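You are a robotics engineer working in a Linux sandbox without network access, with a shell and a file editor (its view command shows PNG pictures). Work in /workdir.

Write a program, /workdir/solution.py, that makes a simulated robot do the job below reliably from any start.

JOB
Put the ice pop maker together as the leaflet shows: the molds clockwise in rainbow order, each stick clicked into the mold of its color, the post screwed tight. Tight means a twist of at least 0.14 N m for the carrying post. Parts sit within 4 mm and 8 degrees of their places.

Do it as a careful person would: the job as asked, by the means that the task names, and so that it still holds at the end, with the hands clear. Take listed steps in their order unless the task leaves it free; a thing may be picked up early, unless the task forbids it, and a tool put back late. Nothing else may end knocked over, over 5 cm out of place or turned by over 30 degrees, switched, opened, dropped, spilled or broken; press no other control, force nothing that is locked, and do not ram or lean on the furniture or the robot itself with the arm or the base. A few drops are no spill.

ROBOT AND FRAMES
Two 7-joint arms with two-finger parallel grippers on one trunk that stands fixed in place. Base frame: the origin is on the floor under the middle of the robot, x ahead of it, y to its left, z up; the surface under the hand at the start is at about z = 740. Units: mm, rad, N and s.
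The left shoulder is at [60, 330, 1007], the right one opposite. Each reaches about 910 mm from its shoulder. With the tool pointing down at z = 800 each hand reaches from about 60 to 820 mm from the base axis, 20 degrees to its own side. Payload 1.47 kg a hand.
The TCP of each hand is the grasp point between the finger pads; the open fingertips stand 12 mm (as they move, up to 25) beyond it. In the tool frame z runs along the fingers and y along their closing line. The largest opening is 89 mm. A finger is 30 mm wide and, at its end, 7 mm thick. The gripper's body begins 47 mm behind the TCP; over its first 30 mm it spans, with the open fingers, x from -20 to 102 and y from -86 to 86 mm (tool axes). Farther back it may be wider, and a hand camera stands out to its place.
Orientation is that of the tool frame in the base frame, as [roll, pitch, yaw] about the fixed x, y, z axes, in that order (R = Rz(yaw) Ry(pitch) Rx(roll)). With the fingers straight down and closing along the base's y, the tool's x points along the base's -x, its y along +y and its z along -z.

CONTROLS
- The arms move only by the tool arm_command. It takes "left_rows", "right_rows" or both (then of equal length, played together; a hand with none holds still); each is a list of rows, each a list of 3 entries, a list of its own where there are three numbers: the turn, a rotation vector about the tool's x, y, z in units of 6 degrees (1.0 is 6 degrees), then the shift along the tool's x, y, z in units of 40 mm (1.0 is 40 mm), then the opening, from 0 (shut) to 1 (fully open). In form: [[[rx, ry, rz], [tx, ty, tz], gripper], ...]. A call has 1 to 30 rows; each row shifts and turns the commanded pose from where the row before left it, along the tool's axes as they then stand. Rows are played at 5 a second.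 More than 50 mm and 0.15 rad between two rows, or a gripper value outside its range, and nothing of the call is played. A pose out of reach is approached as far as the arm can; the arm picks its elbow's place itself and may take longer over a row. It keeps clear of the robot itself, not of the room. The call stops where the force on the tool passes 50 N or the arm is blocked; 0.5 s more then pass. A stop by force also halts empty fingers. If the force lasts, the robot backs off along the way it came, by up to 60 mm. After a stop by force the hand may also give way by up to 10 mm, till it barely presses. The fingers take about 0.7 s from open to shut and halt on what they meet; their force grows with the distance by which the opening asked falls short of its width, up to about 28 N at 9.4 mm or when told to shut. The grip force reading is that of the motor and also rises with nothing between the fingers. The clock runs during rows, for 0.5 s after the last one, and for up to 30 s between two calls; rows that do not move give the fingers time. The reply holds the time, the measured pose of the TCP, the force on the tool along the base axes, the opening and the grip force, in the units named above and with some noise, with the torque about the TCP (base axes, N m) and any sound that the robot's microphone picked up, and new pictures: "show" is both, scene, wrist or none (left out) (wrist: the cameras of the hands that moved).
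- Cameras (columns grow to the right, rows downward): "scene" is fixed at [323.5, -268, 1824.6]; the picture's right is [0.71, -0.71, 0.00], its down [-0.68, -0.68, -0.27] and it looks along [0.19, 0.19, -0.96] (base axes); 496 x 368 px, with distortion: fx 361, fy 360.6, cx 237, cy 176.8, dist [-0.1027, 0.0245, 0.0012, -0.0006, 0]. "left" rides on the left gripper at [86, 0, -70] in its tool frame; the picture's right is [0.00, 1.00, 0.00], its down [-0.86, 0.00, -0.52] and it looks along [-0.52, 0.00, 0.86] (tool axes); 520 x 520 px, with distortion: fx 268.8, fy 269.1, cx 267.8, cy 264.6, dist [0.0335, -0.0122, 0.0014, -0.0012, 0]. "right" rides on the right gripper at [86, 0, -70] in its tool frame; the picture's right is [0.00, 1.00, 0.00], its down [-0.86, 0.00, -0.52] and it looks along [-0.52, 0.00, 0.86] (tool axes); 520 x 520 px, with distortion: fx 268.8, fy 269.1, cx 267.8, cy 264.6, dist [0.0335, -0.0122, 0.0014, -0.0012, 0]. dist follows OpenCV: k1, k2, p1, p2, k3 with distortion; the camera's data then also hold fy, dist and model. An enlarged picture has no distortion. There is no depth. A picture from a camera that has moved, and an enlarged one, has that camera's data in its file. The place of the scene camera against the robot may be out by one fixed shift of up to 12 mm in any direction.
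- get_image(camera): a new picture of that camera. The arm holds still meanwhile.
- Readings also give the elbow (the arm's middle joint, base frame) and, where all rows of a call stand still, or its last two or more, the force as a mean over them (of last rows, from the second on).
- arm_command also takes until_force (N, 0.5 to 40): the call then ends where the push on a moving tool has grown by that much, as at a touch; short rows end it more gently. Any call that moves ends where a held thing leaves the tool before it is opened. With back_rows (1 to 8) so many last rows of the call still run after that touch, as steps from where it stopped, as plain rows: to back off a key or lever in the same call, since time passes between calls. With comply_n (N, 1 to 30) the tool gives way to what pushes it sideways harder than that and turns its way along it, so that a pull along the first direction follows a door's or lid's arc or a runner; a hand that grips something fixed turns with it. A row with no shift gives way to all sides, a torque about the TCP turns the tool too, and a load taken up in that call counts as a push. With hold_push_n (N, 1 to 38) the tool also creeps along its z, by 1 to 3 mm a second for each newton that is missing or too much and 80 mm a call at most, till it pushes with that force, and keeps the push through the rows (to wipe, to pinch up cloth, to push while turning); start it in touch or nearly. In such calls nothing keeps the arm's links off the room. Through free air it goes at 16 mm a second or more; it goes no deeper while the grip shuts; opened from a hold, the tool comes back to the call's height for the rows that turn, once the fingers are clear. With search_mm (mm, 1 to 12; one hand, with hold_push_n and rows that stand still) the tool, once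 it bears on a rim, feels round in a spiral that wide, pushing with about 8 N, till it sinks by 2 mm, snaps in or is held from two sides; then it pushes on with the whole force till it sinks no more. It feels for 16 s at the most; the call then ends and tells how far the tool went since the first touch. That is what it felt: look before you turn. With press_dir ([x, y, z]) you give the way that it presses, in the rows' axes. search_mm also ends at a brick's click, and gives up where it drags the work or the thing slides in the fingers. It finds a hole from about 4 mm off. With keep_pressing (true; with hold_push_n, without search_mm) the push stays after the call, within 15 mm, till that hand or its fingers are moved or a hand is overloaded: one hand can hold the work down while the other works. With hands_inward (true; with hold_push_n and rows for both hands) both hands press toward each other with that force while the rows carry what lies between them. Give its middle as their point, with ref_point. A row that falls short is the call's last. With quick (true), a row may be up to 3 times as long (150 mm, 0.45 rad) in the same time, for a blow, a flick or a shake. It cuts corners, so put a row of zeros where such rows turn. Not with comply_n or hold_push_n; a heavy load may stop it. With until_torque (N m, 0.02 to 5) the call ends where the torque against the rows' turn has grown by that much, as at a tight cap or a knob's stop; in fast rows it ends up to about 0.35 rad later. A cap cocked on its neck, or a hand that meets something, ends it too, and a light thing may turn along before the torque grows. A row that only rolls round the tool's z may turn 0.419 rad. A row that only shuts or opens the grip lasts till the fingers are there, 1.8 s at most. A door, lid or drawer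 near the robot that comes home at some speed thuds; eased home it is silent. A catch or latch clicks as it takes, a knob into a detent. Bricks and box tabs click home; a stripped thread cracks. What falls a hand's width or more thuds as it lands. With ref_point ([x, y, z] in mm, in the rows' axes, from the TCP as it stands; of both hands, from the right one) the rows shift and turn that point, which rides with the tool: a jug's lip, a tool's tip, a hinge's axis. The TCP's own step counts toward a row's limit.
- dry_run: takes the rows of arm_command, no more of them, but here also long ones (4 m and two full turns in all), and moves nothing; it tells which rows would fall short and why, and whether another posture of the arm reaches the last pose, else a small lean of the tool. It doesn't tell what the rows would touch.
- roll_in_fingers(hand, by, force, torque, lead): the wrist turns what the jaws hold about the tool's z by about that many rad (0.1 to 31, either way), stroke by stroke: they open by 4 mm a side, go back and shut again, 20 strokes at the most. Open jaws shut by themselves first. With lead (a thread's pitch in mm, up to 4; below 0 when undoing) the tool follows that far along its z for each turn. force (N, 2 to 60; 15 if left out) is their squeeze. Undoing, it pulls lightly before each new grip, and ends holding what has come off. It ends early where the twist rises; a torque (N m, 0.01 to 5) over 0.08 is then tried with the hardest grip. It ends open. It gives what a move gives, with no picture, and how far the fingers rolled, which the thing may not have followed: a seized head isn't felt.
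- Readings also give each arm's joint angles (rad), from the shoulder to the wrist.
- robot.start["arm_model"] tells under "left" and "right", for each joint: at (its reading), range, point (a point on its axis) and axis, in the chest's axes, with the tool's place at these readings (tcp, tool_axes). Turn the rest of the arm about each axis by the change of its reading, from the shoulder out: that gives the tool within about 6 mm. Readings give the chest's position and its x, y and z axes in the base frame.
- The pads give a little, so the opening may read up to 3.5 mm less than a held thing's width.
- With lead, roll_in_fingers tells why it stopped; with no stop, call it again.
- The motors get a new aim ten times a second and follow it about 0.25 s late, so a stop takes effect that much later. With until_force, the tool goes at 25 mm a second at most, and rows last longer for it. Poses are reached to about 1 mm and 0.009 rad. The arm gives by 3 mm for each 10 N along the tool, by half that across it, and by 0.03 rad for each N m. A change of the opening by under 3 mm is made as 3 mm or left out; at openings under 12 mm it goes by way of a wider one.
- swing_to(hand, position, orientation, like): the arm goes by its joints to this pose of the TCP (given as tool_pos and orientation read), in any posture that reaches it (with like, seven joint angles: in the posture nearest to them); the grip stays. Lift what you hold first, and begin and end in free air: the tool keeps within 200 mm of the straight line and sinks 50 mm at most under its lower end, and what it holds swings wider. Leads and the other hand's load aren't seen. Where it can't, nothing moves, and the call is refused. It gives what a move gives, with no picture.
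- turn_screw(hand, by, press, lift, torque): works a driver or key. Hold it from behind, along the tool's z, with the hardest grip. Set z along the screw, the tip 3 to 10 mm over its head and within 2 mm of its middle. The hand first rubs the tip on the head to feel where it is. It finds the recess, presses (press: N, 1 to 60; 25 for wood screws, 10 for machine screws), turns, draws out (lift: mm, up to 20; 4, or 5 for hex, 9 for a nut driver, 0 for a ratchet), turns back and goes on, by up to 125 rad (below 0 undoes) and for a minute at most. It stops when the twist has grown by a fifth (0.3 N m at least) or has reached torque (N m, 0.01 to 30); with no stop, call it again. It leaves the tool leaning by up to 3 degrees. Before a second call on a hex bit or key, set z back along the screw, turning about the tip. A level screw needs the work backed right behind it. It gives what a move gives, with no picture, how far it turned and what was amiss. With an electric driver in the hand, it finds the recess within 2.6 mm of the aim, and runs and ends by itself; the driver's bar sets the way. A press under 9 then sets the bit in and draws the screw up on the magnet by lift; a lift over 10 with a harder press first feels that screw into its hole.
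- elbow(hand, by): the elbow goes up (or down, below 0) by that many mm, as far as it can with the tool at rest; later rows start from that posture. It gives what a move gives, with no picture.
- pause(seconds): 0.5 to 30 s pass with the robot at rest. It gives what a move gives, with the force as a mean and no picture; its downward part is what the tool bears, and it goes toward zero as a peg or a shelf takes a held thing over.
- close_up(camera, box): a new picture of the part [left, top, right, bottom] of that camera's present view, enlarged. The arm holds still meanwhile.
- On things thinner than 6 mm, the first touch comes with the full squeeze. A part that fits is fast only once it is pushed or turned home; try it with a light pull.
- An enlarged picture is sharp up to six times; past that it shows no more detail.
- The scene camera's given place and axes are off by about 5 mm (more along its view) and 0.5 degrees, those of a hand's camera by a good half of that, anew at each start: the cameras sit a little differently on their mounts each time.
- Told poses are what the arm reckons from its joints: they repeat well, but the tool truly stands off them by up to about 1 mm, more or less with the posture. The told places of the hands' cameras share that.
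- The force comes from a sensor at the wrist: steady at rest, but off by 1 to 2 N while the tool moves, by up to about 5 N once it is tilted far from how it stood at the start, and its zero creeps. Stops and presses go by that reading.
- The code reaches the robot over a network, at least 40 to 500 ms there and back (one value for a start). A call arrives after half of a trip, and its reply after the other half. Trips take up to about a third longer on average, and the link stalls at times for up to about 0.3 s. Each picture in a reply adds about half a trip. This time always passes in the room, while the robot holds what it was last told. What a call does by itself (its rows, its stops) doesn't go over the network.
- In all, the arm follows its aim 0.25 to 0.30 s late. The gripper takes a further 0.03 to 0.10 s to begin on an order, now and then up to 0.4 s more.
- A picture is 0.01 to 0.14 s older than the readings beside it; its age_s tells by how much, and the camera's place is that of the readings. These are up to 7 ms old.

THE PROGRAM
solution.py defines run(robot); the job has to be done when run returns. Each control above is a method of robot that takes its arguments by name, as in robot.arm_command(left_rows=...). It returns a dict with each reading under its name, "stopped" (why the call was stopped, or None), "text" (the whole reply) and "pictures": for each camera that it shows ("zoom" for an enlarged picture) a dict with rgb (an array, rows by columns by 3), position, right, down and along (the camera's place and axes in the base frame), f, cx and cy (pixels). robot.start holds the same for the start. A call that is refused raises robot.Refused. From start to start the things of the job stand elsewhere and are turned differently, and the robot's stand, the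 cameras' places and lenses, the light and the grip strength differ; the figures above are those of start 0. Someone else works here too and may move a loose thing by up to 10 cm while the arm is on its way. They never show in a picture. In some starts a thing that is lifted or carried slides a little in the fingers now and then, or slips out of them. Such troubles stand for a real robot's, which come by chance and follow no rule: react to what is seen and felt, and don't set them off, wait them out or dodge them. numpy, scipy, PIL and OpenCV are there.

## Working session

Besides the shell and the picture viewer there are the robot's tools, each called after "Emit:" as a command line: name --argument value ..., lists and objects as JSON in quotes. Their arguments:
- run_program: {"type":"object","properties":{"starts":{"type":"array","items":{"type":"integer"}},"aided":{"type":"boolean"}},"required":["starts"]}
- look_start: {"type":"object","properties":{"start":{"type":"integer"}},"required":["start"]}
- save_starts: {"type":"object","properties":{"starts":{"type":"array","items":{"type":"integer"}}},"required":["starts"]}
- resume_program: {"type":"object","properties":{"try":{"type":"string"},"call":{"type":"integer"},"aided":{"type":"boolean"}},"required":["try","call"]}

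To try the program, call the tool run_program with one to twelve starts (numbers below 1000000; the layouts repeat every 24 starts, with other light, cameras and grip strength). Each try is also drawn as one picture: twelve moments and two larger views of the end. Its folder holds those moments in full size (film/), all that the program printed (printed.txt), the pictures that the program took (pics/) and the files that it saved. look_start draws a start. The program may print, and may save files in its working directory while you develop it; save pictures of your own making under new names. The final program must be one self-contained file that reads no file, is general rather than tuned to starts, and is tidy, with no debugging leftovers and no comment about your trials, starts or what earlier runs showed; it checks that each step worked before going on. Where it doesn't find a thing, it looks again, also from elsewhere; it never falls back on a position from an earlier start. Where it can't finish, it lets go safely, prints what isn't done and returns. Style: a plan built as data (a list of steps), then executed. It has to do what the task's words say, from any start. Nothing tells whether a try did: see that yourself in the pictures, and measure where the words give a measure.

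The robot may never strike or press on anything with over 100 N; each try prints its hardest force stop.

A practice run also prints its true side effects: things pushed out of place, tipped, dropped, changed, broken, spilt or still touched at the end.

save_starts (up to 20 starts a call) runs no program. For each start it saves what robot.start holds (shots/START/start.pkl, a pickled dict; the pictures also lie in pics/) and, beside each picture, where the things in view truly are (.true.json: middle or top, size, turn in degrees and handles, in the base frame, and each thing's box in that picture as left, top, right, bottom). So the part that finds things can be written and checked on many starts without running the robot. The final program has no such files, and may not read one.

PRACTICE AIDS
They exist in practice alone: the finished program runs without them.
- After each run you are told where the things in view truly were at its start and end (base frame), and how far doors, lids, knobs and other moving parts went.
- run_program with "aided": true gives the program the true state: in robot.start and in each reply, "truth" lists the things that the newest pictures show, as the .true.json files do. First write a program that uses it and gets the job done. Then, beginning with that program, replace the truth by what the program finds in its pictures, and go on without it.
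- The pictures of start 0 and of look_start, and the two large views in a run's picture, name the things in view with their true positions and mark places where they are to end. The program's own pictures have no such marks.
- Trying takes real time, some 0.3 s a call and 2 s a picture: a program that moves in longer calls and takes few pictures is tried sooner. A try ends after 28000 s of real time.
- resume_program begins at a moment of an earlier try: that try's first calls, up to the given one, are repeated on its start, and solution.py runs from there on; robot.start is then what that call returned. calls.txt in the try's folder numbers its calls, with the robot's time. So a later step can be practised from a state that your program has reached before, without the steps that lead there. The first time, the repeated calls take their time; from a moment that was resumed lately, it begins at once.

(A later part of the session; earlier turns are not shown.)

Emit:
run_program --starts '[1000,1001,1002,1003,1004,1005,1006,1007]'

```text
start 1000: the program ran to its end; ended at 1154 s after 527 calls; force stops 0; side effects: none; picture: runs/033_start1000/film.png
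truly, at the start (base frame, mm): ice pop stand middle [519.0, 91.0, 757.0], turned 83.0 degrees; red mold middle [657.0, 415.0, 789.0], turned -16.0 degrees; orange mold middle [588.0, 462.0, 789.0], turned -24.0 degrees; yellow mold middle [501.0, 358.0, 789.0], turned -170.0 degrees; green mold middle [686.0, 264.0, 789.0], turned -102.0 degrees; blue mold middle [647.0, 350.0, 789.0], turned 137.0 degrees; red stick middle [440.0, -105.0, 757.0], turned 166.0 degrees; orange stick middle [688.0, -113.0, 765.0], turned -33.0 degrees; yellow stick middle [461.0, -207.0, 757.0], turned 98.0 degrees; green stick middle [586.0, -242.0, 765.0], turned -153.0 degrees; blue stick middle [582.0, -142.0, 765.0], turned 13.0 degrees; carrying post middle [701.0, 466.0, 754.0], turned -76.0 degrees; mold board middle [588.0, 357.0, 750.0], turned -90.0 degrees; stick board middle [588.0, -153.0, 774.0], turned -90.0 degrees; ice pop leaflet middle [858.0, 41.0, 873.0], turned -96.0 degrees; red napkin middle [794.0, 526.0, 757.0], its own corners [[834.0, 422.0, 742.0], [746.0, 485.0, 748.0], [738.0, 587.0, 755.0], [923.0, 504.0, 741.0]], 25% lying open
truly, at the end (base frame, mm): ice pop stand middle [469.0, 103.0, 757.0], turned 98.0 degrees; red mold middle [510.0, 143.0, 788.0], turned 134.0 degrees; orange mold middle [520.0, 74.0, 788.0], turned -117.0 degrees; yellow mold middle [458.0, 45.0, 788.0], turned 169.0 degrees; green mold middle [410.0, 95.0, 788.0], turned 98.0 degrees; blue mold middle [443.0, 156.0, 788.0], turned -155.0 degrees; red stick middle [510.0, 143.0, 823.0], turned 135.0 degrees; orange stick middle [520.0, 74.0, 823.0], turned 65.0 degrees; yellow stick middle [458.0, 45.0, 823.0], turned -12.0 degrees; green stick middle [410.0, 95.0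, 823.0], turned -80.0 degrees; blue stick middle [443.0, 156.0, 823.0], turned -153.0 degrees; carrying post middle [469.0, 103.0, 834.0], turned -175.0 degrees; mold board middle [588.0, 357.0, 750.0], turned -90.0 degrees

start 1001: the program ran to its end; ended at 1100 s after 537 calls; force stops 0; side effects: none; picture: runs/033_start1001/film.png
truly, at the start (base frame, mm): ice pop stand middle [660.0, -114.0, 757.0], turned -82.0 degrees; red mold middle [727.0, 107.0, 789.0], turned -145.0 degrees; orange mold middle [594.0, 113.0, 789.0], turned 49.0 degrees; yellow mold middle [619.0, 196.0, 789.0], turned 9.0 degrees; green mold middle [628.0, 252.0, 789.0], turned -173.0 degrees; blue mold middle [689.0, 311.0, 761.0], turned -76.0 degrees; red stick middle [588.0, -421.0, 803.0], turned -90.0 degrees; orange stick middle [766.0, -399.0, 760.0], turned 11.0 degrees; yellow stick middle [508.0, -323.0, 757.0], turned 87.0 degrees; green stick middle [588.0, -285.0, 803.0], turned -90.0 degrees; blue stick middle [713.0, -483.0, 757.0], turned -32.0 degrees; carrying post middle [748.0, 180.0, 758.0], turned -62.0 degrees; stick board middle [638.0, -353.0, 774.0], turned -90.0 degrees; mold board middle [642.0, 134.0, 750.0], turned -86.0 degrees
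truly, at the end (base frame, mm): ice pop stand middle [491.0, -83.0, 757.0], turned -54.0 degrees; red mold middle [538.0, -49.0, 788.0], turned 126.0 degrees; orange mold middle [538.0, -118.0, 788.0], turned -126.0 degrees; yellow mold middle [472.0, -139.0, 788.0], turned 162.0 degrees; green mold middle [431.0, -82.0, 788.0], turned -90.0 degrees; blue mold middle [471.0, -27.0, 788.0], turned 18.0 degrees; red stick middle [538.0, -49.0, 823.0], turned -55.0 degrees; orange stick middle [538.0, -118.0, 823.0], turned 55.0 degrees; yellow stick middle [472.0, -139.0, 823.0], turned -18.0 degrees; green stick middle [431.0, -82.0, 823.0], turned 91.0 degrees; blue stick middle [471.0, -27.0, 823.0], turned -161.0 degrees; carrying post middle [491.0, -83.0, 834.0], turned 166.0 degrees; stick board middle [638.0, -353.0, 774.0], turned -90.0 degrees
put the blue mold in its pocket: the blue mold is not where it was

start 1002: the program ran to its end; ended at 975 s after 546 calls; force stops 0; side effects: none; picture: runs/033_start1002/film.png
truly, at the start (base frame, mm): ice pop stand middle [537.0, -41.0, 757.0], turned 75.0 degrees; red mold middle [718.0, 232.0, 789.0], turned 123.0 degrees; orange mold middle [599.0, 152.0, 789.0], turned -23.0 degrees; yellow mold middle [735.0, 17.0, 752.0], turned 17.0 degrees; green mold middle [659.0, 105.0, 789.0], turned -84.0 degrees; blue mold middle [588.0, 207.0, 789.0], turned -2.0 degrees; red stick middle [512.0, -358.0, 760.0], turned -44.0 degrees; orange stick middle [662.0, -444.0, 757.0], turned -148.0 degrees; yellow stick middle [514.0, -283.0, 757.0], turned -55.0 degrees; green stick middle [757.0, -379.0, 760.0], turned 38.0 degrees; blue stick middle [642.0, -331.0, 765.0], turned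 -35.0 degrees; carrying post middle [704.0, 328.0, 756.0], turned 55.0 degrees; stick board middle [641.0, -291.0, 774.0], turned -93.0 degrees; mold board middle [638.0, 207.0, 750.0], turned -90.0 degrees
truly, at the end (base frame, mm): ice pop stand middle [526.0, -27.0, 757.0], turned 93.0 degrees; red mold middle [572.0, 11.0, 788.0], turned -51.0 degrees; orange mold middle [574.0, -59.0, 788.0], turned -123.0 degrees; yellow mold middle [511.0, -84.0, 788.0], turned -15.0 degrees; green mold middle [467.0, -31.0, 788.0], turned -88.0 degrees; blue mold middle [505.0, 28.0, 788.0], turned -159.0 degrees; red stick middle [572.0, 11.0, 823.0], turned 130.0 degrees; orange stick middle [575.0, -59.0, 823.0], turned 57.0 degrees; yellow stick middle [511.0, -84.0, 823.0], turned -16.0 degrees; green stick middle [467.0, -31.0, 823.0], turned -90.0 degrees; blue stick middle [505.0, 28.0, 823.0], turned -157.0 degrees; carrying post middle [526.0, -27.0, 834.0], turned -115.0 degrees

start 1003: the program ran to its end; ended at 1384 s after 661 calls; force stops 0; side effects: none; picture: runs/033_start1003/film.png
truly, at the start (base frame, mm): ice pop stand middle [658.0, 106.0, 757.0], turned 66.0 degrees; red mold middle [716.0, 328.0, 789.0], turned 27.0 degrees; orange mold middle [617.0, 382.0, 789.0], turned -112.0 degrees; yellow mold middle [579.0, 325.0, 789.0], turned -175.0 degrees; green mold middle [655.0, 268.0, 789.0], turned -107.0 degrees; blue mold middle [797.0, 419.0, 760.0], turned 98.0 degrees; red stick middle [522.0, -214.0, 765.0], turned -135.0 degrees; orange stick middle [641.0, -185.0, 765.0], turned -15.0 degrees; yellow stick middle [506.0, -142.0, 757.0], turned -102.0 degrees; green stick middle [626.0, -80.0,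 765.0], turned -14.0 degrees; blue stick middle [732.0, -247.0, 766.0], turned 169.0 degrees; carrying post middle [693.0, 512.0, 754.0], turned 89.0 degrees; mold board middle [638.0, 357.0, 750.0], turned -90.0 degrees; stick board middle [633.0, -181.0, 774.0], turned -87.0 degrees; ice pop leaflet middle [911.0, 132.0, 873.0], turned -94.0 degrees
truly, at the end (base frame, mm): ice pop stand middle [489.0, 75.0, 757.0], turned 66.0 degrees; red mold middle [547.0, 86.0, 788.0], turned -78.0 degrees; orange mold middle [517.0, 22.0, 788.0], turned -150.0 degrees; yellow mold middle [450.0, 31.0, 788.0], turned -43.0 degrees; green mold middle [434.0, 99.0, 788.0], turned 66.0 degrees; blue mold middle [496.0, 133.0, 788.0], turned -7.0 degrees; red stick middle [547.0, 86.0, 823.0], turned 102.0 degrees; orange stick middle [517.0, 22.0, 823.0], turned 31.0 degrees; yellow stick middle [450.0, 31.0, 823.0], turned -44.0 degrees; green stick middle [434.0, 99.0, 823.0], turned -114.0 degrees; blue stick middle [496.0, 133.0, 823.0], turned 171.0 degrees; carrying post middle [489.0, 75.0, 834.0], turned -133.0 degrees
screw the post tight: the left hand touched something on its way
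put the green mold in its pocket: there is no way to take the green mold
put the green mold in its pocket: there is no way to take the green mold
put the green mold in its pocket: there is no way to take the green mold
put the green mold in its pocket: there is no way to take the green mold
put the green mold in its pocket: the green mold has slid in the fingers

start 1004: the program ran to its end; ended at 1497 s after 662 calls; force stops 0; side effects: none; picture: runs/033_start1004/film.png
truly, at the start (base frame, mm): ice pop stand middle [566.0, 69.0, 757.0], turned 101.0 degrees; red mold middle [792.0, 398.0, 762.0], turned 104.0 degrees; orange mold middle [636.0, 211.0, 789.0], turned -46.0 degrees; yellow mold middle [619.0, 368.0, 789.0], turned 135.0 degrees; green mold middle [776.0, 134.0, 761.0], turned 123.0 degrees; blue mold middle [472.0, 340.0, 752.0], turned 97.0 degrees; red stick middle [496.0, -166.0, 757.0], turned 3.0 degrees; orange stick middle [635.0, -101.0, 765.0], turned 154.0 degrees; yellow stick middle [543.0, -248.0, 765.0], turned 173.0 degrees; green stick middle [736.0, -307.0, 766.0], turned -27.0 degrees; blue stick middle [665.0, -312.0, 765.0], turned -109.0 degrees; carrying post middle [530.0, 270.0, 759.0], turned 91.0 degrees; stick board middle [638.0, -203.0, 774.0], turned -90.0 degrees
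truly, at the end (base frame, mm): ice pop stand middle [511.0, 52.0, 757.0], turned 87.0 degrees; red mold middle [557.0, 14.0, 788.0], turned 51.0 degrees; orange mold middle [489.0, -4.0, 788.0], turned -21.0 degrees; yellow mold middle [451.0, 55.0, 788.0], turned -92.0 degrees; green mold middle [494.0, 109.0, 788.0], turned -165.0 degrees; blue mold middle [559.0, 84.0, 788.0], turned -57.0 degrees; red stick middle [557.0, 14.0, 823.0], turned 52.0 degrees; orange stick middle [489.0, -4.0, 823.0], turned 159.0 degrees; yellow stick middle [451.0, 55.0, 823.0], turned -92.0 degrees; green stick middle [494.0, 109.0, 823.0], turned -165.0 degrees; blue stick middle [559.0, 84.0, 823.0], turned 124.0 degrees; carrying post middle [511.0, 52.0, 834.0], turned 17.0 degrees
put the yellow mold in its pocket: the yellow mold has slid in the fingers
click the orange stick into its mold: the left arm was stopped: stopped (left hand): the held thing left the tool; the commanded pose is now the measured one

start 1005: the program ran to its end; ended at 1051 s after 579 calls; force stops 0; side effects: none; picture: runs/033_start1005/film.png
truly, at the start (base frame, mm): ice pop stand middle [542.0, -2.0, 757.0], turned -160.0 degrees; red mold middle [707.0, 284.0, 789.0], turned 22.0 degrees; orange mold middle [541.0, 201.0, 789.0], turned -45.0 degrees; yellow mold middle [601.0, 269.0, 789.0], turned 42.0 degrees; green mold middle [728.0, 151.0, 789.0], turned 74.0 degrees; blue mold middle [718.0, 349.0, 789.0], turned 171.0 degrees; red stick middle [516.0, -210.0, 757.0], turned -97.0 degrees; orange stick middle [748.0, -365.0, 757.0], turned 94.0 degrees; yellow stick middle [516.0, -344.0, 757.0], turned -88.0 degrees; green stick middle [750.0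, -170.0, 766.0], turned 157.0 degrees; blue stick middle [769.0, -272.0, 760.0], turned -24.0 degrees; carrying post middle [647.0, 364.0, 758.0], turned 80.0 degrees; stick board middle [638.0, -253.0, 774.0], turned -90.0 degrees
truly, at the end (base frame, mm): ice pop stand middle [490.0, -47.0, 757.0], turned -133.0 degrees; red mold middle [543.0, -18.0, 788.0], turned 119.0 degrees; orange mold middle [533.0, -87.0, 788.0], turned 47.0 degrees; yellow mold middle [464.0, -100.0, 788.0], turned -25.0 degrees; green mold middle [431.0, -40.0, 788.0], turned 83.0 degrees; blue mold middle [479.0, 12.0, 788.0], turned -169.0 degrees; red stick middle [543.0, -18.0, 823.0], turned 119.0 degrees; orange stick middle [533.0, -87.0, 823.0], turned 46.0 degrees; yellow stick middle [464.0, -100.0, 823.0], turned -26.0 degrees; green stick middle [431.0, -40.0, 823.0], turned -99.0 degrees; blue stick middle [479.0, 12.0, 823.0], turned -170.0 degrees; carrying post middle [490.0, -47.0, 834.0], turned -103.0 degrees
put the blue mold in its pocket: the left arm was stopped: stopped (left hand): the held thing left the tool; the commanded pose is now the measured one

start 1006: the program ran to its end; ended at 1028 s after 574 calls; force stops 0; side effects: none; picture: runs/033_start1006/film.png
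truly, at the start (base frame, mm): ice pop stand middle [585.0, 34.0, 757.0], turned 173.0 degrees; red mold middle [846.0, 358.0, 753.0], turned -90.0 degrees; orange mold middle [667.0, 200.0, 789.0], turned -79.0 degrees; yellow mold middle [581.0, 489.0, 752.0], turned -160.0 degrees; green mold middle [740.0, 131.0, 752.0], turned 173.0 degrees; blue mold middle [600.0, 372.0, 789.0], turned 87.0 degrees; red stick middle [572.0, -228.0, 766.0], turned -21.0 degrees; orange stick middle [808.0, -154.0, 765.0], turned 157.0 degrees; yellow stick middle [638.0, -203.0, 803.0], turned -90.0 degrees; green stick middle [720.0, -347.0, 761.0], turned -90.0 degrees; blue stick middle [800.0, -237.0, 766.0], turned 154.0 degrees; carrying post middle [635.0, 255.0, 758.0], turned -106.0 degrees; stick board middle [688.0, -203.0, 774.0], turned -90.0 degrees; mold board middle [688.0, 307.0, 750.0], turned -90.0 degrees
truly, at the end (base frame, mm): ice pop stand middle [529.0, 34.0, 757.0], turned 158.0 degrees; red mold middle [575.0, -3.0, 788.0], turned -130.0 degrees; orange mold middle [506.0, -21.0, 788.0], turned 158.0 degrees; yellow mold middle [470.0, 37.0, 788.0], turned -94.0 degrees; green mold middle [514.0, 91.0, 788.0], turned 14.0 degrees; blue mold middle [580.0, 64.0, 788.0], turned 122.0 degrees; red stick middle [575.0, -3.0, 823.0], turned 49.0 degrees; orange stick middle [506.0, -21.0, 823.0], turned -21.0 degrees; yellow stick middle [470.0, 37.0, 823.0], turned 86.0 degrees; green stick middle [514.0, 91.0, 823.0], turned -166.0 degrees; blue stick middle [580.0, 64.0, 823.0], turned 122.0 degrees; carrying post middle [529.0, 34.0, 834.0], turned -51.0 degrees
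screw the post tight: the post is not where it was

start 1007: the program ran to its end; ended at 1217 s after 605 calls; force stops 0; side effects: none; picture: runs/033_start1007/film.png
truly, at the start (base frame, mm): ice pop stand middle [696.0, -43.0, 757.0], turned -9.0 degrees; red mold middle [680.0, 208.0, 789.0], turned -134.0 degrees; orange mold middle [523.0, 156.0, 752.0], turned -111.0 degrees; yellow mold middle [823.0, 225.0, 752.0], turned -87.0 degrees; green mold middle [732.0, 282.0, 789.0], turned -142.0 degrees; blue mold middle [592.0, 197.0, 789.0], turned 82.0 degrees; red stick middle [565.0, -405.0, 757.0], turned -51.0 degrees; orange stick middle [791.0, -223.0, 765.0], turned -27.0 degrees; yellow stick middle [564.0, -328.0, 765.0], turned 166.0 degrees; green stick middle [588.0, -221.0, 765.0], turned 154.0 degrees; blue stick middle [681.0, -423.0, 765.0], turned -97.0 degrees; carrying post middle [667.0, 361.0, 758.0], turned 85.0 degrees; stick board middle [688.0, -303.0, 774.0], turned -90.0 degrees
truly, at the end (base frame, mm): ice pop stand middle [532.0, -33.0, 757.0], turned -35.0 degrees; red mold middle [590.0, -51.0, 788.0], turned 72.0 degrees; orange mold middle [532.0, -92.0, 788.0], turned 1.0 degrees; yellow mold middle [476.0, -52.0, 788.0], turned 108.0 degrees; green mold middle [497.0, 15.0, 788.0], turned 37.0 degrees; blue mold middle [567.0, 15.0, 788.0], turned -35.0 degrees; red stick middle [590.0, -51.0, 823.0], turned 73.0 degrees; orange stick middle [532.0, -92.0, 823.0], turned 1.0 degrees; yellow stick middle [476.0, -52.0, 823.0], turned -71.0 degrees; green stick middle [497.0, 15.0, 823.0], turned -144.0 degrees; blue stick middle [567.0, 15.0, 823.0], turned 145.0 degrees; carrying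 post middle [532.0, -33.0, 834.0], turned 172.0 degrees
```

```bash
cd /workdir; ls runs/033_start1003 runs/033_start1003/pics | head -20; ls runs/033_start1003/pics | wc -l; cat runs/033_start1003/printed.txt | head
```

```text
runs/033_start1003:
calls.txt
film
film.png
pics
printed.txt
solution.py

runs/033_start1003/pics:
000_left.json
000_left.png
000_right.json
000_right.png
000_scene.json
000_scene.png
006_left.json
006_left.png
009_left.json
009_left.png
011_left.json
396
screw the post tight: the left hand touched something on its way
put the green mold in its pocket: there is no way to take the green mold
put the green mold in its pocket: there is no way to take the green mold
put the green mold in its pocket: there is no way to take the green mold
put the green mold in its pocket: there is no way to take the green mold
put the green mold in its pocket: the green mold has slid in the fingers
```

View /workdir/runs/033_start1003/film.png

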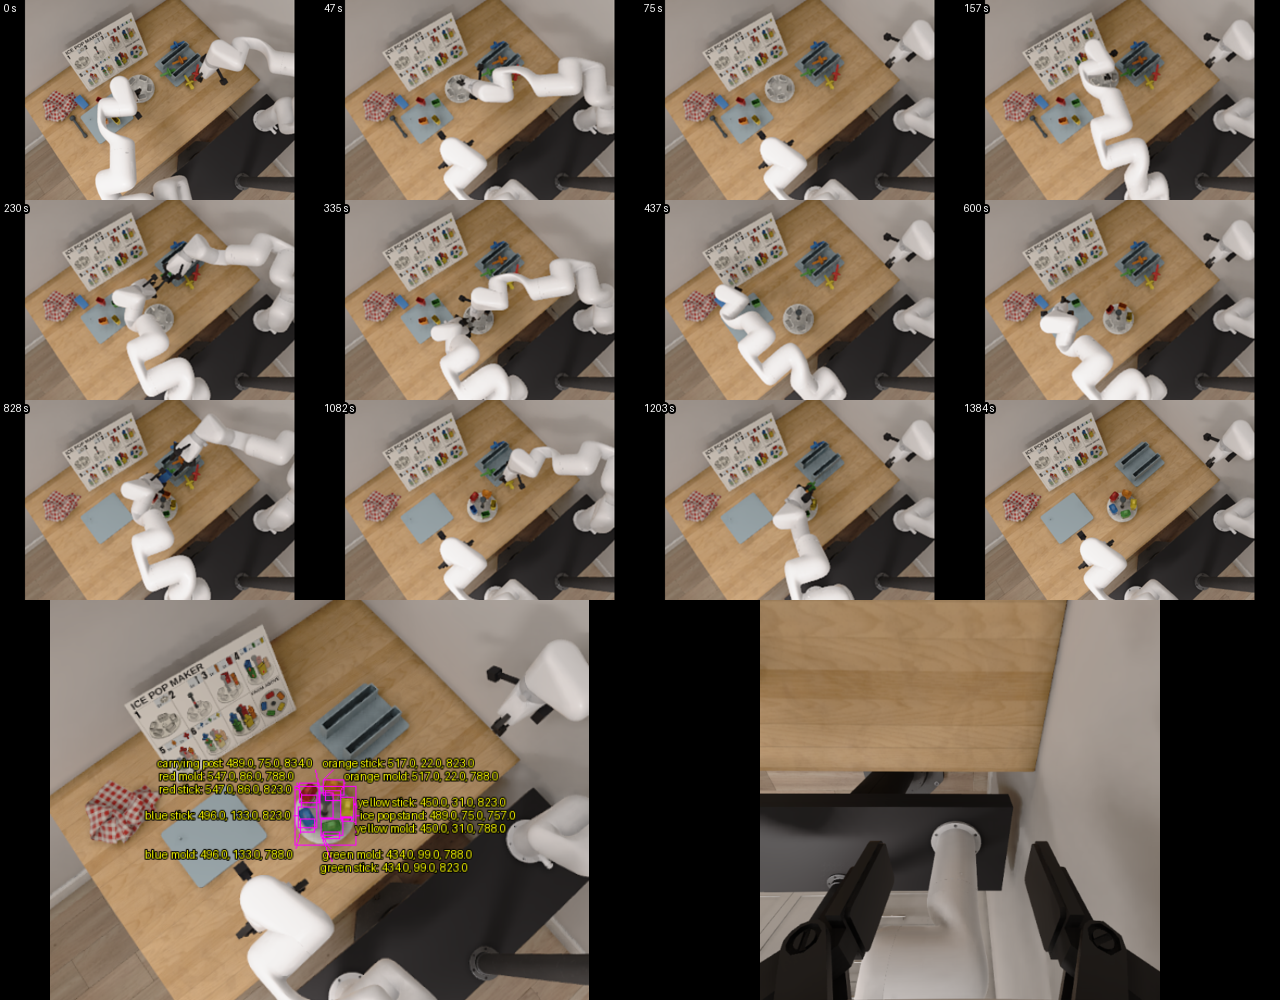

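```bash
cd /workdir; cat runs/033_start1003/printed.txt | head -60; ls runs/033_start1003; cat dev/ld.py; cmp solution.py dev/bak/final033.py && echo same
```

```text
screw the post tight: the left hand touched something on its way
put the green mold in its pocket: there is no way to take the green mold
put the green mold in its pocket: there is no way to take the green mold
put the green mold in its pocket: there is no way to take the green mold
put the green mold in its pocket: there is no way to take the green mold
put the green mold in its pocket: the green mold has slid in the fingers
calls.txt
film
film.png
pics
printed.txt
solution.py
import pickle,sys,time,glob
for f in sorted(glob.glob('dev/src/*.py')): exec(compile(open(f).read(),f,'exec'))
np.set_printoptions(precision=1,suppress=True,linewidth=170)
src=open('dev/vt.py').read(); exec(src[src.index('def draw'):src.index('def loadv')]); exec(src[src.index('def crop'):src.index('def calibrated')])
class FakeRobot:
    class Refused(Exception): pass
    def __init__(s,start): s.start=start
def load(run,cls=None,views=True):
    d=pickle.load(open(glob.glob(f'runs/{run}/data.pkl')[-1],'rb'))
    b=(cls or globals().get('Job',Finder))(FakeRobot(d['start']))
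    for h in b.hands: h.eye.mount,h.eye.white=d['eyes'][h.name]
    for k,v in d['boxes'].items(): setattr(b,k,Boxes(*v))
    if len(b.walls.halves)==2: b.table=TABLE
    b.by={t.name:t for t in [b.stand]+b.parts}
    for k,T in d['things'].items(): b.by[k].pose=T
    b.d=d; b.truth=d['truth']
    def view(i):
        v=d['views'][i]; pic=dict(v['pic']); pic['rgb']=cv2.imdecode(np.frombuffer(pic['rgb'],np.uint8),1)
        x=View(pic,getattr(b,v['hand']).eye,Boxes(*v['blind'])); x.rgb=pic['rgb']; x.hand=v['hand']; x.info=v; x.id=i; return x
    b.view=view
    return b
def tname(t): return {'stand': 'ice pop stand', 'post': 'carrying post'}.get(t.name, t.name)
def terr(b,t,T=None):
    T=t.pose if T is None else T
    if T is None: return None
    return T[:3,3]+(T[:3,2]*17 if t.name=='stand' else 0)-b.truth[tname(t)]['centre']
def restore(b,k):
    e=b.d['events'][k]
    for n,(T,s) in e['things'].items(): b.by[n].pose,b.by[n].seated=T,s
    for h in b.hands:
        for a,v in e['hands'][h.name].items(): setattr(h,a,b.by[v] if a=='held' and v else v)
    return e
def desc(g): return 'w%.0f play%.0f cost%.1f z%.0f lean%.0f'%(g.width,g.play,g.cost,(g.tool@shift(z=tip_reach(g.width)-10))[2,3],np.degrees(np.arccos(np.clip(-g.tool[2,2],-1,1))))
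def why(b,p,h=None,n=12):
    h=h or b.nearer_hand(p)
    tilts=np.arccos(-(p.pose@tools_of(GRIPS[p.shape]))[:,0,2,2].clip(-1,1))
    G=[(g.but(0,3.5),t) for g,t in zip(GRIPS[p.shape],tilts) if t<1.05]
    gs=[g for g,_ in G]; T=p.pose@tools_of(gs)
    names={t.name:t.boxes for t in [b.stand]+b.parts if t is not p and t.pose is not None}; names.update(leaf=b.leaflet,walls=b.walls,troughs=b.troughs,arm=h.other.boxes_at(h.other.rest))
    ok=b.reachable(h,np.hstack([T,T@WAY_IN[-1],WAY_UP[-1]@T]),b.clutter(p)+b.table+b.walls)
    fl=clearance(gs,T,b.table+b.plates,False)
    gaps={k:clearance(gs,T@WAY_IN,v) for k,v in names.items()}; up=clearance(gs,WAY_UP@T,b.clutter(p),False)
    worst=np.min([fl,up]+list(gaps.values()),axis=0)-20*~ok
    for i in np.argsort(-worst)[:n]:
        print(desc(gs[i]),'tilt%.0f floor %.1f up %.1f'%(np.degrees(G[i][1]),fl[i],up[i]),ok[i],T[i,0,:3,2],{k:round(float(v[i]),1) for k,v in gaps.items() if v[i]<6})
def show(b,ids,things,out='v/x.png',size=400,cols=4):
    ims=[]
    for i in ids:
        v=b.view(i); im=cv2.resize(v.smooth.clip(0,255).astype(np.uint8),None,fx=2,fy=2,interpolation=cv2.INTER_CUBIC)
        for t in things:
            T=v.info['things'][t.name] if not isinstance(t,tuple) else t[1]; t=t[0] if isinstance(t,tuple) else t
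            if T is None: continue
            for px in v.project(outline(v,t.shape,T,Boxes())[0])[0]: cv2.circle(im,tuple(np.round(px*2+0.5).astype(int).tolist()),1,(255,0,255),-1)
        im=cv2.resize(im,(size,size),interpolation=cv2.INTER_AREA); cv2.putText(im,str(i),(4,16),0,0.55,(255,255,255),2); ims.append(im)
    while len(ims)%min(cols,len(ims)): ims.append(ims[0]*0)
    c=min(cols,len(ims)); cv2.imwrite(out,np.vstack([np.hstack(ims[k:k+c]) for k in range(0,len(ims),c)])[...,::-1])
def tile(ims,out='v/x.png',cols=3):
    while len(ims)%min(cols,len(ims)): ims.append(ims[0]*0)
    c=min(cols,len(ims)); cv2.imwrite(out,np.vstack([np.hstack(ims[k:k+c]) for k in range(0,len(ims),c)])[...,::-1])
def zoomed(v,t,T,size=400,cue=False,screens=Boxes(),pad=25,more=()):
    px=v.project(placed(T,t.shape.points))[0]; c=(px.min(0)+px.max(0))/2; s=size/(np.ptp(px,axis=0).max()+2*pad)
    M=np.array([[s,0,size/2-s*c[0]],[0,s,size/2-s*c[1]]])
    src=np.dstack([v.cue(t.cue)*255]*3) if cue else v.smooth*(1.0 if v.smooth.mean()>90 else 1.4)
    im=cv2.warpAffine(src.clip(0,255).astype(np.uint8),M,(size,size),flags=cv2.INTER_CUBIC)
    for U,col in [(T,(255,0,255))]+[(U,(0,255,255)) for U in more]:
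        for p in v.project(outline(v,t.shape,U,screens)[0])[0]: cv2.circle(im,tuple(np.round(M@np.r_[p,1]).astype(int).tolist()),1,col,-1)
    cv2.putText(im,str(v.id),(4,16),0,0.55,(255,255,255),2); return im
same
```

```bash
cd /workdir; cat dev/src/60_grips.py
```

```text
# ---------------------------------------------------------------- ways to hold a thing

class Grip:
    """The tool's pose in a thing's frame, the width between the pads, how poor the hold is, and how far
    from the thing each open finger passes."""

    def __init__(self, tool, width, cost=0.0, play=7.0):
        self.tool, self.width, self.cost, self.play = tool, width, cost, play

    @property
    def opening(self):
        return max(self.width + 2 * self.play, 13)

    def but(self, cost, play=None):
        return Grip(self.tool, self.width, self.cost + cost, play or self.play)


def clearance(grips, poses, boxes, opened=True, enough=12.0):
    """The gripper's least gap to some boxes, for each grip and its list of tool poses (n, m, 4, 4)."""
    sizes = np.array([grip.opening if opened else grip.width for grip in grips])
    gaps = np.zeros(len(grips))
    for size in np.unique(sizes):
        placings = gripper_boxes(size).at(poses[sizes == size].reshape(-1, 4, 4))
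        gaps[sizes == size] = placings.gap(boxes, enough).reshape(-1, poses.shape[1]).min(1)
    return gaps


def by_cost(grips):
    return sorted(grips, key=lambda grip: grip.cost)


def tools_of(grips):
    return np.reshape([grip.tool for grip in grips], (-1, 1, 4, 4))


BACK = 70.0
WAY_IN = np.array([shift(z=-back) for back in (0, 22, 46, BACK)])
WAY_UP = np.array([shift(z=up) for up in (25, 50, 75)])
ALL_ROUND = np.arange(-18, 18) * np.pi / 18


def grips_at(spot, width, cost, leans=np.r_[ALL_ROUND, ALL_ROUND + np.pi / 36], depths=(4, 7, 12)):
    """Grips that close along a spot's x axis. With no lean they come from its z; the tips reach `depth` beyond it."""
    return [Grip(spot @ turn('z', side) @ turn('y', np.pi + lean) @ shift(z=depth - tip_reach(width)), width,
                 cost + 0.04 * max(12 - depth, 0) ** 2)
            for side in (np.pi / 2, -np.pi / 2) for lean in leans for depth in depths]


def spot(z, spin=0.0):
    return shift(z=z) @ turn('z', spin)


def free_of(shape, grips):
    """The grips in which only the pads touch the shape."""
    snug = clearance([grip.but(0, 2.0) for grip in grips], tools_of(grips), shape.boxes, enough=2)
    coming = clearance(grips, tools_of(grips) @ WAY_IN, shape.boxes, enough=2)
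    return [grip for grip, gap in zip(grips, np.minimum(snug, coming)) if gap > 0.8]


ACROSS = np.pi / 2
FROM_THE_SIDE = ALL_ROUND[np.abs(np.sin(ALL_ROUND)) > 0.7]
GRIPS = {
    MOLD: joined(grips_at(spot(z), 43.6 + z / 14, 0) + grips_at(spot(z, ACROSS), 25.6 + z / 13, 0.3)
                 for z in (32, 12, -8, -27)),
    STICK: joined(grips_at(spot(z, spin), width, cost + 8 * abs(spin)) for spin in (0, 0.25, -0.25)
                  for z, width, cost in ((-23, 14, 0), (-33, 14, 0.4), (36, 20.5, 0.4)))
    + grips_at(spot(9), 51, 1) + grips_at(spot(2), 51, 1, (ACROSS, -ACROSS)) + grips_at(spot(9, ACROSS), 33, 2)
    + grips_at(spot(-26, ACROSS), 3, 1.5) + grips_at(spot(34, ACROSS), 9.4, 1)
    + joined(grips_at(shift(x, y, 6.5) @ turn('y', ACROSS), 12, 5, depths=(4.5, 7))
             for x, y in [(x, y) for x in (0, 8, -8, 15, -15) for y in (14, -14)] + [(20, 0), (-20, 0)]),
    POST: joined(grips_at(spot(z, spin), width, cost, FROM_THE_SIDE) for spin in ALL_ROUND[:18]
                 for z, width, cost in ((-25, 14, 1), (0, 14, 0), (22, 14, 0), (62, 31.6, 2))),
    STAND: joined(grips_at(pocket @ shift(0, 3, 27), 50.5, 0, np.linspace(-1.04, 1.04, 21), (10,))
                  for pocket in POCKETS)}
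TOP_GRIPS = {
    MOLD: grips_at(spot(32), 46, 0, (0, 0.1, 0.2, 0.3, -0.1, -0.2, -0.3), (8, 13)),
    STICK: grips_at(spot(36), 20.5, 0, (0,), (20,)) + grips_at(spot(36), 20.5, 1, (0, 0.15, -0.15), (14,)),
    POST: joined(grips_at(spot(62, spin), 31.6, 0, (0,), (12,)) for spin in ALL_ROUND[:18:2])}
GRIPS = {shape: free_of(shape, grips + TOP_GRIPS.get(shape, [])) for shape, grips in GRIPS.items()}
TWINS = {MOLD: (0, np.pi), STICK: (0, np.pi), POST: ALL_ROUND[::3]}
MOST_LEAN = {MOLD: 0.45, STICK: 0.3, POST: 0.2}
HOVER = {MOLD: 70.0, STICK: 65.0, POST: 45.0}
STROKE = 2.1
STROKE_PATH = np.array([turn('z', roll) for roll in np.linspace(0, STROKE, 5)])
SCREWING_ROOM = around(18, 18, 0, 140) + disc(48, 135, 205) + disc(80, 200, 520)


def meeting_places():
    """Poses for the middle between two hands that meet, the handiest first."""
    spots = itertools.product((440, 505, 570), (-130, 0, 130), (880, 940, 1000), (0, 0.45, 0.9, 1.35))
    options = [(abs(pitch - 0.3) + abs(roll) + abs(yaw) + (z - 880) / 60 + abs(y) / 300 + abs(x - 500) / 150,
                shift(x, y, z) @ turn('z', yaw) @ turn('y', -pitch) @ turn('x', roll) @ frame(-UP, (0, -1, 0)))
               for x, y, z, pitch in spots for roll, yaw in ((0, 0), (0.35, 0), (-0.35, 0), (0, 0.4), (0, -0.4))]
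    return np.array([H for _, H in sorted(options, key=lambda option: option[0])])


MEETING_PLACES = meeting_places()


class Planner(Finder):
    """Chooses how to pick a part up, whether to pass it from hand to hand, and how to set it in."""

    def __init__(self, robot):
        super().__init__(robot)
        self.shunned = []

    def setbacks(self, T):
        """How often a grip near this tool pose has gone wrong."""
        return sum(distance < 15 and angle < 0.4 for distance, angle in (apart(T, U) for U in self.shunned))

    def reachable(self, hand, poses, things):
        """Which lists of poses (n, m, 4, 4) the arm reaches in one posture, with its links clear of the things.

        An elbow that is swung aside moves much with the tool, so it has to keep farther from the walls."""
        if not len(poses):
            return np.zeros(0, bool)
        q, ok = hand.chain.inverse(poses)
        links = hand.chain.links(q)
        ok &= (links.gap(things, 15) > 8) & (links.gap(self.walls, 110) > 20 + 100 * np.abs(q[:, 2]))
        steady = np.abs(np.diff(q.reshape(len(poses), -1, 7), axis=1)).max((1, 2)) < 1.0
        return ok.reshape(len(poses), -1).all(1) & steady

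    def picks(self, hand, thing, extra=Boxes()):
        """The grips by which the hand can take a thing where it is, the best first."""
        tilts = np.arccos(-(thing.pose @ tools_of(GRIPS[thing.shape]))[:, 0, 2, 2].clip(-1, 1))
        grips = [grip.but(3 * tilt ** 2 + cost, play) for grip, tilt in zip(GRIPS[thing.shape], tilts) if tilt < 1.05
                 for play, cost in ((7.0, 0), (3.5, 2))]
        clutter = self.clutter(thing) + self.walls + hand.other.boxes_at(hand.other.rest) + extra
        rise = shift()[None] if thing is self.stand else WAY_UP
        # Each test gives the gaps, the least gap that will do, the gap that is wanted, and the price of a mm less.
        tests = (
            lambda g, T: (clearance(g, T, self.table + self.plates, False), 0.3, 4, 0.8),
            lambda g, T: (clearance(g, T @ WAY_IN, clutter), 1.0, 9, 0.8),
            lambda g, T: (clearance(g, rise @ T, clutter, False), 0.0, 4, 0.3),
            lambda g, T: (clearance(g, T, self.cloth), -np.inf, 6, 0.3))
        for test in tests:
            if grips:
                gaps, least, wanted, price = test(grips, thing.pose @ tools_of(grips))
                grips = [grip.but(price * max(wanted - gap, 0)) for grip, gap in zip(grips, gaps) if gap > least]
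        T = thing.pose @ tools_of(grips)
        ok = self.reachable(hand, np.hstack([T, T @ WAY_IN[-1], rise[-1] @ T]), clutter + self.table)
        return by_cost(grip.but(3 * self.setbacks(thing.pose @ grip.tool)) for grip in itertools.compress(grips, ok))

    def all_picks(self, hands, thing):
        """The picks of all these hands as (grip, hand), the best first."""
        return sorted(((grip, hand) for hand in hands for grip in self.picks(hand, thing)), key=lambda o: o[0].cost)

    def settings(self, hand, part, grips):
        """The grips in which the hand can set the part in, camera outward, each with the part's turn in its seat."""
        options = [(grip.but(0, 4.0), spin) for grip in grips for spin in TWINS[part.shape]
                   if -grip.tool[2, 2] > np.cos(MOST_LEAN[part.shape])
                   and (part is self.post or (turn('z', spin) @ grip.tool)[1, 0] > 0.8)]
        unsteadied = part is self.post and hand.other.held is not self.stand
        if not options or unsteadied and not self.steadying_grips(hand.other):
            return []
        grips = [grip for grip, _ in options]
        tools = np.array([[self.stand.pose @ part.seat @ turn('z', spin) @ grip.tool] for grip, spin in options])
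        work = tools @ (STROKE_PATH if part is self.post else shift()[None])
        clutter = self.clutter(part)
        gaps = clearance(grips, np.hstack([work, tools @ WAY_IN[1:], WAY_UP[:2] @ tools]), clutter)
        costs = 0.6 * np.maximum(9 - gaps, 0)
        if hand.other.held is self.stand:
            clutter += hand.other.arm_boxes()
            room = clearance(grips, work, hand.other.arm_boxes(), enough=60)
            gaps, costs = np.minimum(gaps, room), costs + (60 - room) / 10
        ok = self.reachable(hand, np.hstack([shift(z=HOVER[part.shape]) @ tools, work]), clutter) & (gaps > 1.0)
        if part is self.post:
            costs += 0.3 * np.abs(hand.chain.inverse(work)[0][:, 6]).reshape(len(work), -1).max(1)
        found = [(grip.but(cost + 12 * (1 - grip.tool[2, 2] ** 2), 6.0), spin)
                 for (grip, spin), cost, good in zip(options, costs, ok) if good]
        return sorted(found, key=lambda option: option[0].cost)

    def passes(self, giving, grips):
        """The grips that the other hand can take while one holds the part, the best first."""
        if not grips:
            return []
        shut, opened = (gripper_boxes(gap).at(giving.tool) for gap in (giving.width, giving.width + 12))
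        leaving = sum((gripper_boxes(giving.width + 12).at(giving.tool @ back) for back in WAY_IN[1:3]), opened)
        tools = tools_of(grips)
        gaps = np.minimum(clearance(grips, tools @ WAY_IN, shut), clearance(grips, tools, leaving, False))
        return by_cost(grip.but(0.5 * max(10 - gap, 0)) for grip, gap in zip(grips, gaps) if gap > 3)

    def meeting(self, hand, part, giving, taking):
        """A pose of the part, low over the table, in which one hand can pass it to the other. None if there is none."""
        a, b = giving.tool[:3, 2], taking.tool[:3, 2]
        centre = (giving.tool + taking.tool)[:3, 3] / 2
        middle = frame(a + b + 0.01 * taking.tool[:3, 0], hand.side * (a - b) + 1e-6, centre)
        things, holds = self.obstacles(part) + self.walls, ((hand, giving), (hand.other, taking))
        for batch in np.array_split(MEETING_PLACES @ inv(middle), 9):
            for arm, grip in holds:
                tools = batch[:, None] @ grip.tool @ WAY_IN[[0, -1]]
                roomy = clearance([grip] * len(batch), tools, things, enough=30) > 25
                batch = batch[roomy & self.reachable(arm, tools, things)]
            for H in batch[part.shape.boxes.at(batch).gap(things) > 25]:
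                one, other = (arm.chain.links(arm.chain.inverse(H @ grip.tool)[0]) for arm, grip in holds)
                if one.gap(Boxes(other.poses[0], other.halves), 60)[0] > 50:
                    return H
        return None

    def route(self, hand, part, giving, passes, endings):
        """The way on from a hold with at most so many passes: its cost, and the next grip and meeting if any."""
        direct = self.settings(hand, part, [Grip(giving.tool, giving.width)])
        if direct:
            return direct[0][0].cost, None
        if hand.other not in endings:
            endings[hand.other] = [grip for grip, _ in self.settings(hand.other, part, TOP_GRIPS[part.shape])]
        for taking in self.passes(giving, endings[hand.other])[:4] if passes else ():
            H = self.meeting(hand, part, giving, taking)
            if H is not None:
                return 6 + taking.cost, (taking, H)
        if passes > 1:
            low = [g for g in GRIPS[part.shape] if g.tool[2, 3] < 5 and abs(g.tool[2, 2]) < 0.4 or g.tool[2, 2] > 0.6]
            for taking in self.passes(giving, low)[:12]:
                cost, _ = self.route(hand.other, part, taking, 1, endings)
                H = self.meeting(hand, part, giving, taking) if cost < np.inf else None
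                if H is not None:
                    return 8 + taking.cost + cost, (taking, H)
        return np.inf, None

    def choose_pick(self, part):
        """The hand and grip with which the part gets into its seat most easily."""
        options = self.all_picks(self.hands, part)
        best, endings = (np.inf, None, None), {}
        for hand in self.hands:
            for grip, _ in self.settings(hand, part, [grip for grip, owner in options if owner is hand])[:1]:
                pick = next(g for g, owner in options if g.tool is grip.tool and owner is hand)
                best = min(best, (grip.cost + 2 * (hand is not self.nearer_hand(part)), hand, pick), key=lambda o: o[0])
        for passes, least, tries in ((1, 6, 60), (2, 14, 6)):
            for grip, hand in options[:tries]:
                if grip.cost + least + 1 < best[0]:
                    cost = grip.cost + self.route(hand, part, grip, passes, endings)[0]
                    best = min(best, (cost + 2 * (hand is not self.nearer_hand(part)), hand, grip), key=lambda o: o[0])
        if best[1] is None:
            raise Trouble(f'there is no way to take the {part.name}')
        return best[1:]

    def steadying_grips(self, hand, move=np.eye(4), margin=0.0):
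        """The grips on the stand, after a move of it, that leave room to turn the post; first from the hand's side."""
        now, there = (self.stand.pose, self.post.pose), move @ self.stand.pose
        self.stand.pose, self.post.pose = there, None
        screwing = hand.other.boxes_at(shift(*there[:2, 3], TABLE_Z + 185) @ turn('z', np.pi) @ DOWN, Boxes())
        taken = SCREWING_ROOM.at(there) + screwing + self.clutter(self.stand)
        grips = self.picks(hand, self.stand, taken.grown(margin))
        self.stand.pose, self.post.pose = now
        return sorted(grips, key=lambda grip: grip.cost + 3 * max(hand.side * (there @ grip.tool)[1, 2], 0))

    def stand_moves(self):
        """The free moves of the stand over the table, and no move at all; first those that suit both hands best."""
        here = self.stand.pose
        grid = itertools.product(range(430, 680, 20), range(-120, 121, 15))
        shifts = np.array([np.eye(4)] + [shift(x - here[0, 3], y) for x, y in grid])
        things = self.clutter(self.stand, *self.riders())
        body = disc(87, 0, POCKET_TOP, 6).at(here)
        gaps = [body.at(np.eye(4) + share * (shifts - np.eye(4))).gap(things + self.plates + self.cloth, 10)
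                for share in np.linspace(0, 1, 9)]
        shifts = shifts[np.min(gaps, axis=0) > min(gaps[0][0] - 0.5, 4)]
        work = np.array([pocket @ frame((0, -0.15, -1), (0, 1, 0), (0, 0, z)) for pocket in POCKETS for z in (95, 200)])
        tools = shifts[:, None] @ here @ work
        missed = sum((~hand.chain.inverse(tools)[1]).reshape(len(shifts), -1).sum(1) for hand in self.hands)
        lengths = np.linalg.norm(shifts[:, :3, 3], axis=1)
        near_edge = np.maximum(485 - (shifts @ here)[:, 0, 3], 0) / 20
        crowded = (60 - body.at(shifts).gap(things, 60)) / 30
        costs = 2 * missed + near_edge + 1.5 * (lengths > 0) + lengths / 150 + crowded
        moves = [(cost + abs(yaw) + 1.2 * (yaw != 0 and length == 0), S @ here @ turn('z', yaw) @ inv(here))
                 for S, cost, length in zip(shifts, costs, lengths) for yaw in (0, 0.25, -0.25, 0.5, -0.5)]
        return [move for _, move in sorted(moves, key=lambda option: option[0])[:60]]

    def free_spots(self, hand):
        """Tool poses in which the held part is as low as can be on a bare piece of the table, the best first."""
        part, load = hand.held, hand.tool_boxes()
        turns = [turn('z', yaw) @ turn('y', tilt) @ DOWN @ turn('z', roll) for yaw in ALL_ROUND[::6]
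                 for tilt in (0, 0.4, 0.8, 1.1) for roll in ALL_ROUND[::9]]
        turns.append(pose(hand.pose[:3, :3]))
        options = []
        for R in turns:
            low = resting(part.shape, R @ inv(hand.grip), TABLE_Z) @ hand.grip
            low[2, 3] += max(3 - gripper_boxes(hand.gap + 10).at(shift(500) @ low).gap(self.table)[0], 0)
            height = (low @ inv(hand.grip))[2, 3]
            options += [(height + abs(y - hand.side * 200) / 30 + abs(x - 480) / 20, shift(x, y) @ low)
                        for x in (400, 450, 500, 550) for y in range(-400, 401, 80)]
        tools = np.array([T for _, T in sorted(options, key=lambda option: option[0])])[:, None]
        things = self.clutter(part) + self.plates + self.cloth + self.walls
        tools = tools[load.at(tools[:, 0]).gap(things, 50) > 45]
        return tools[self.reachable(hand, np.hstack([tools, shift(z=60) @ tools, tools @ WAY_IN[-1]]), things), 0]
```

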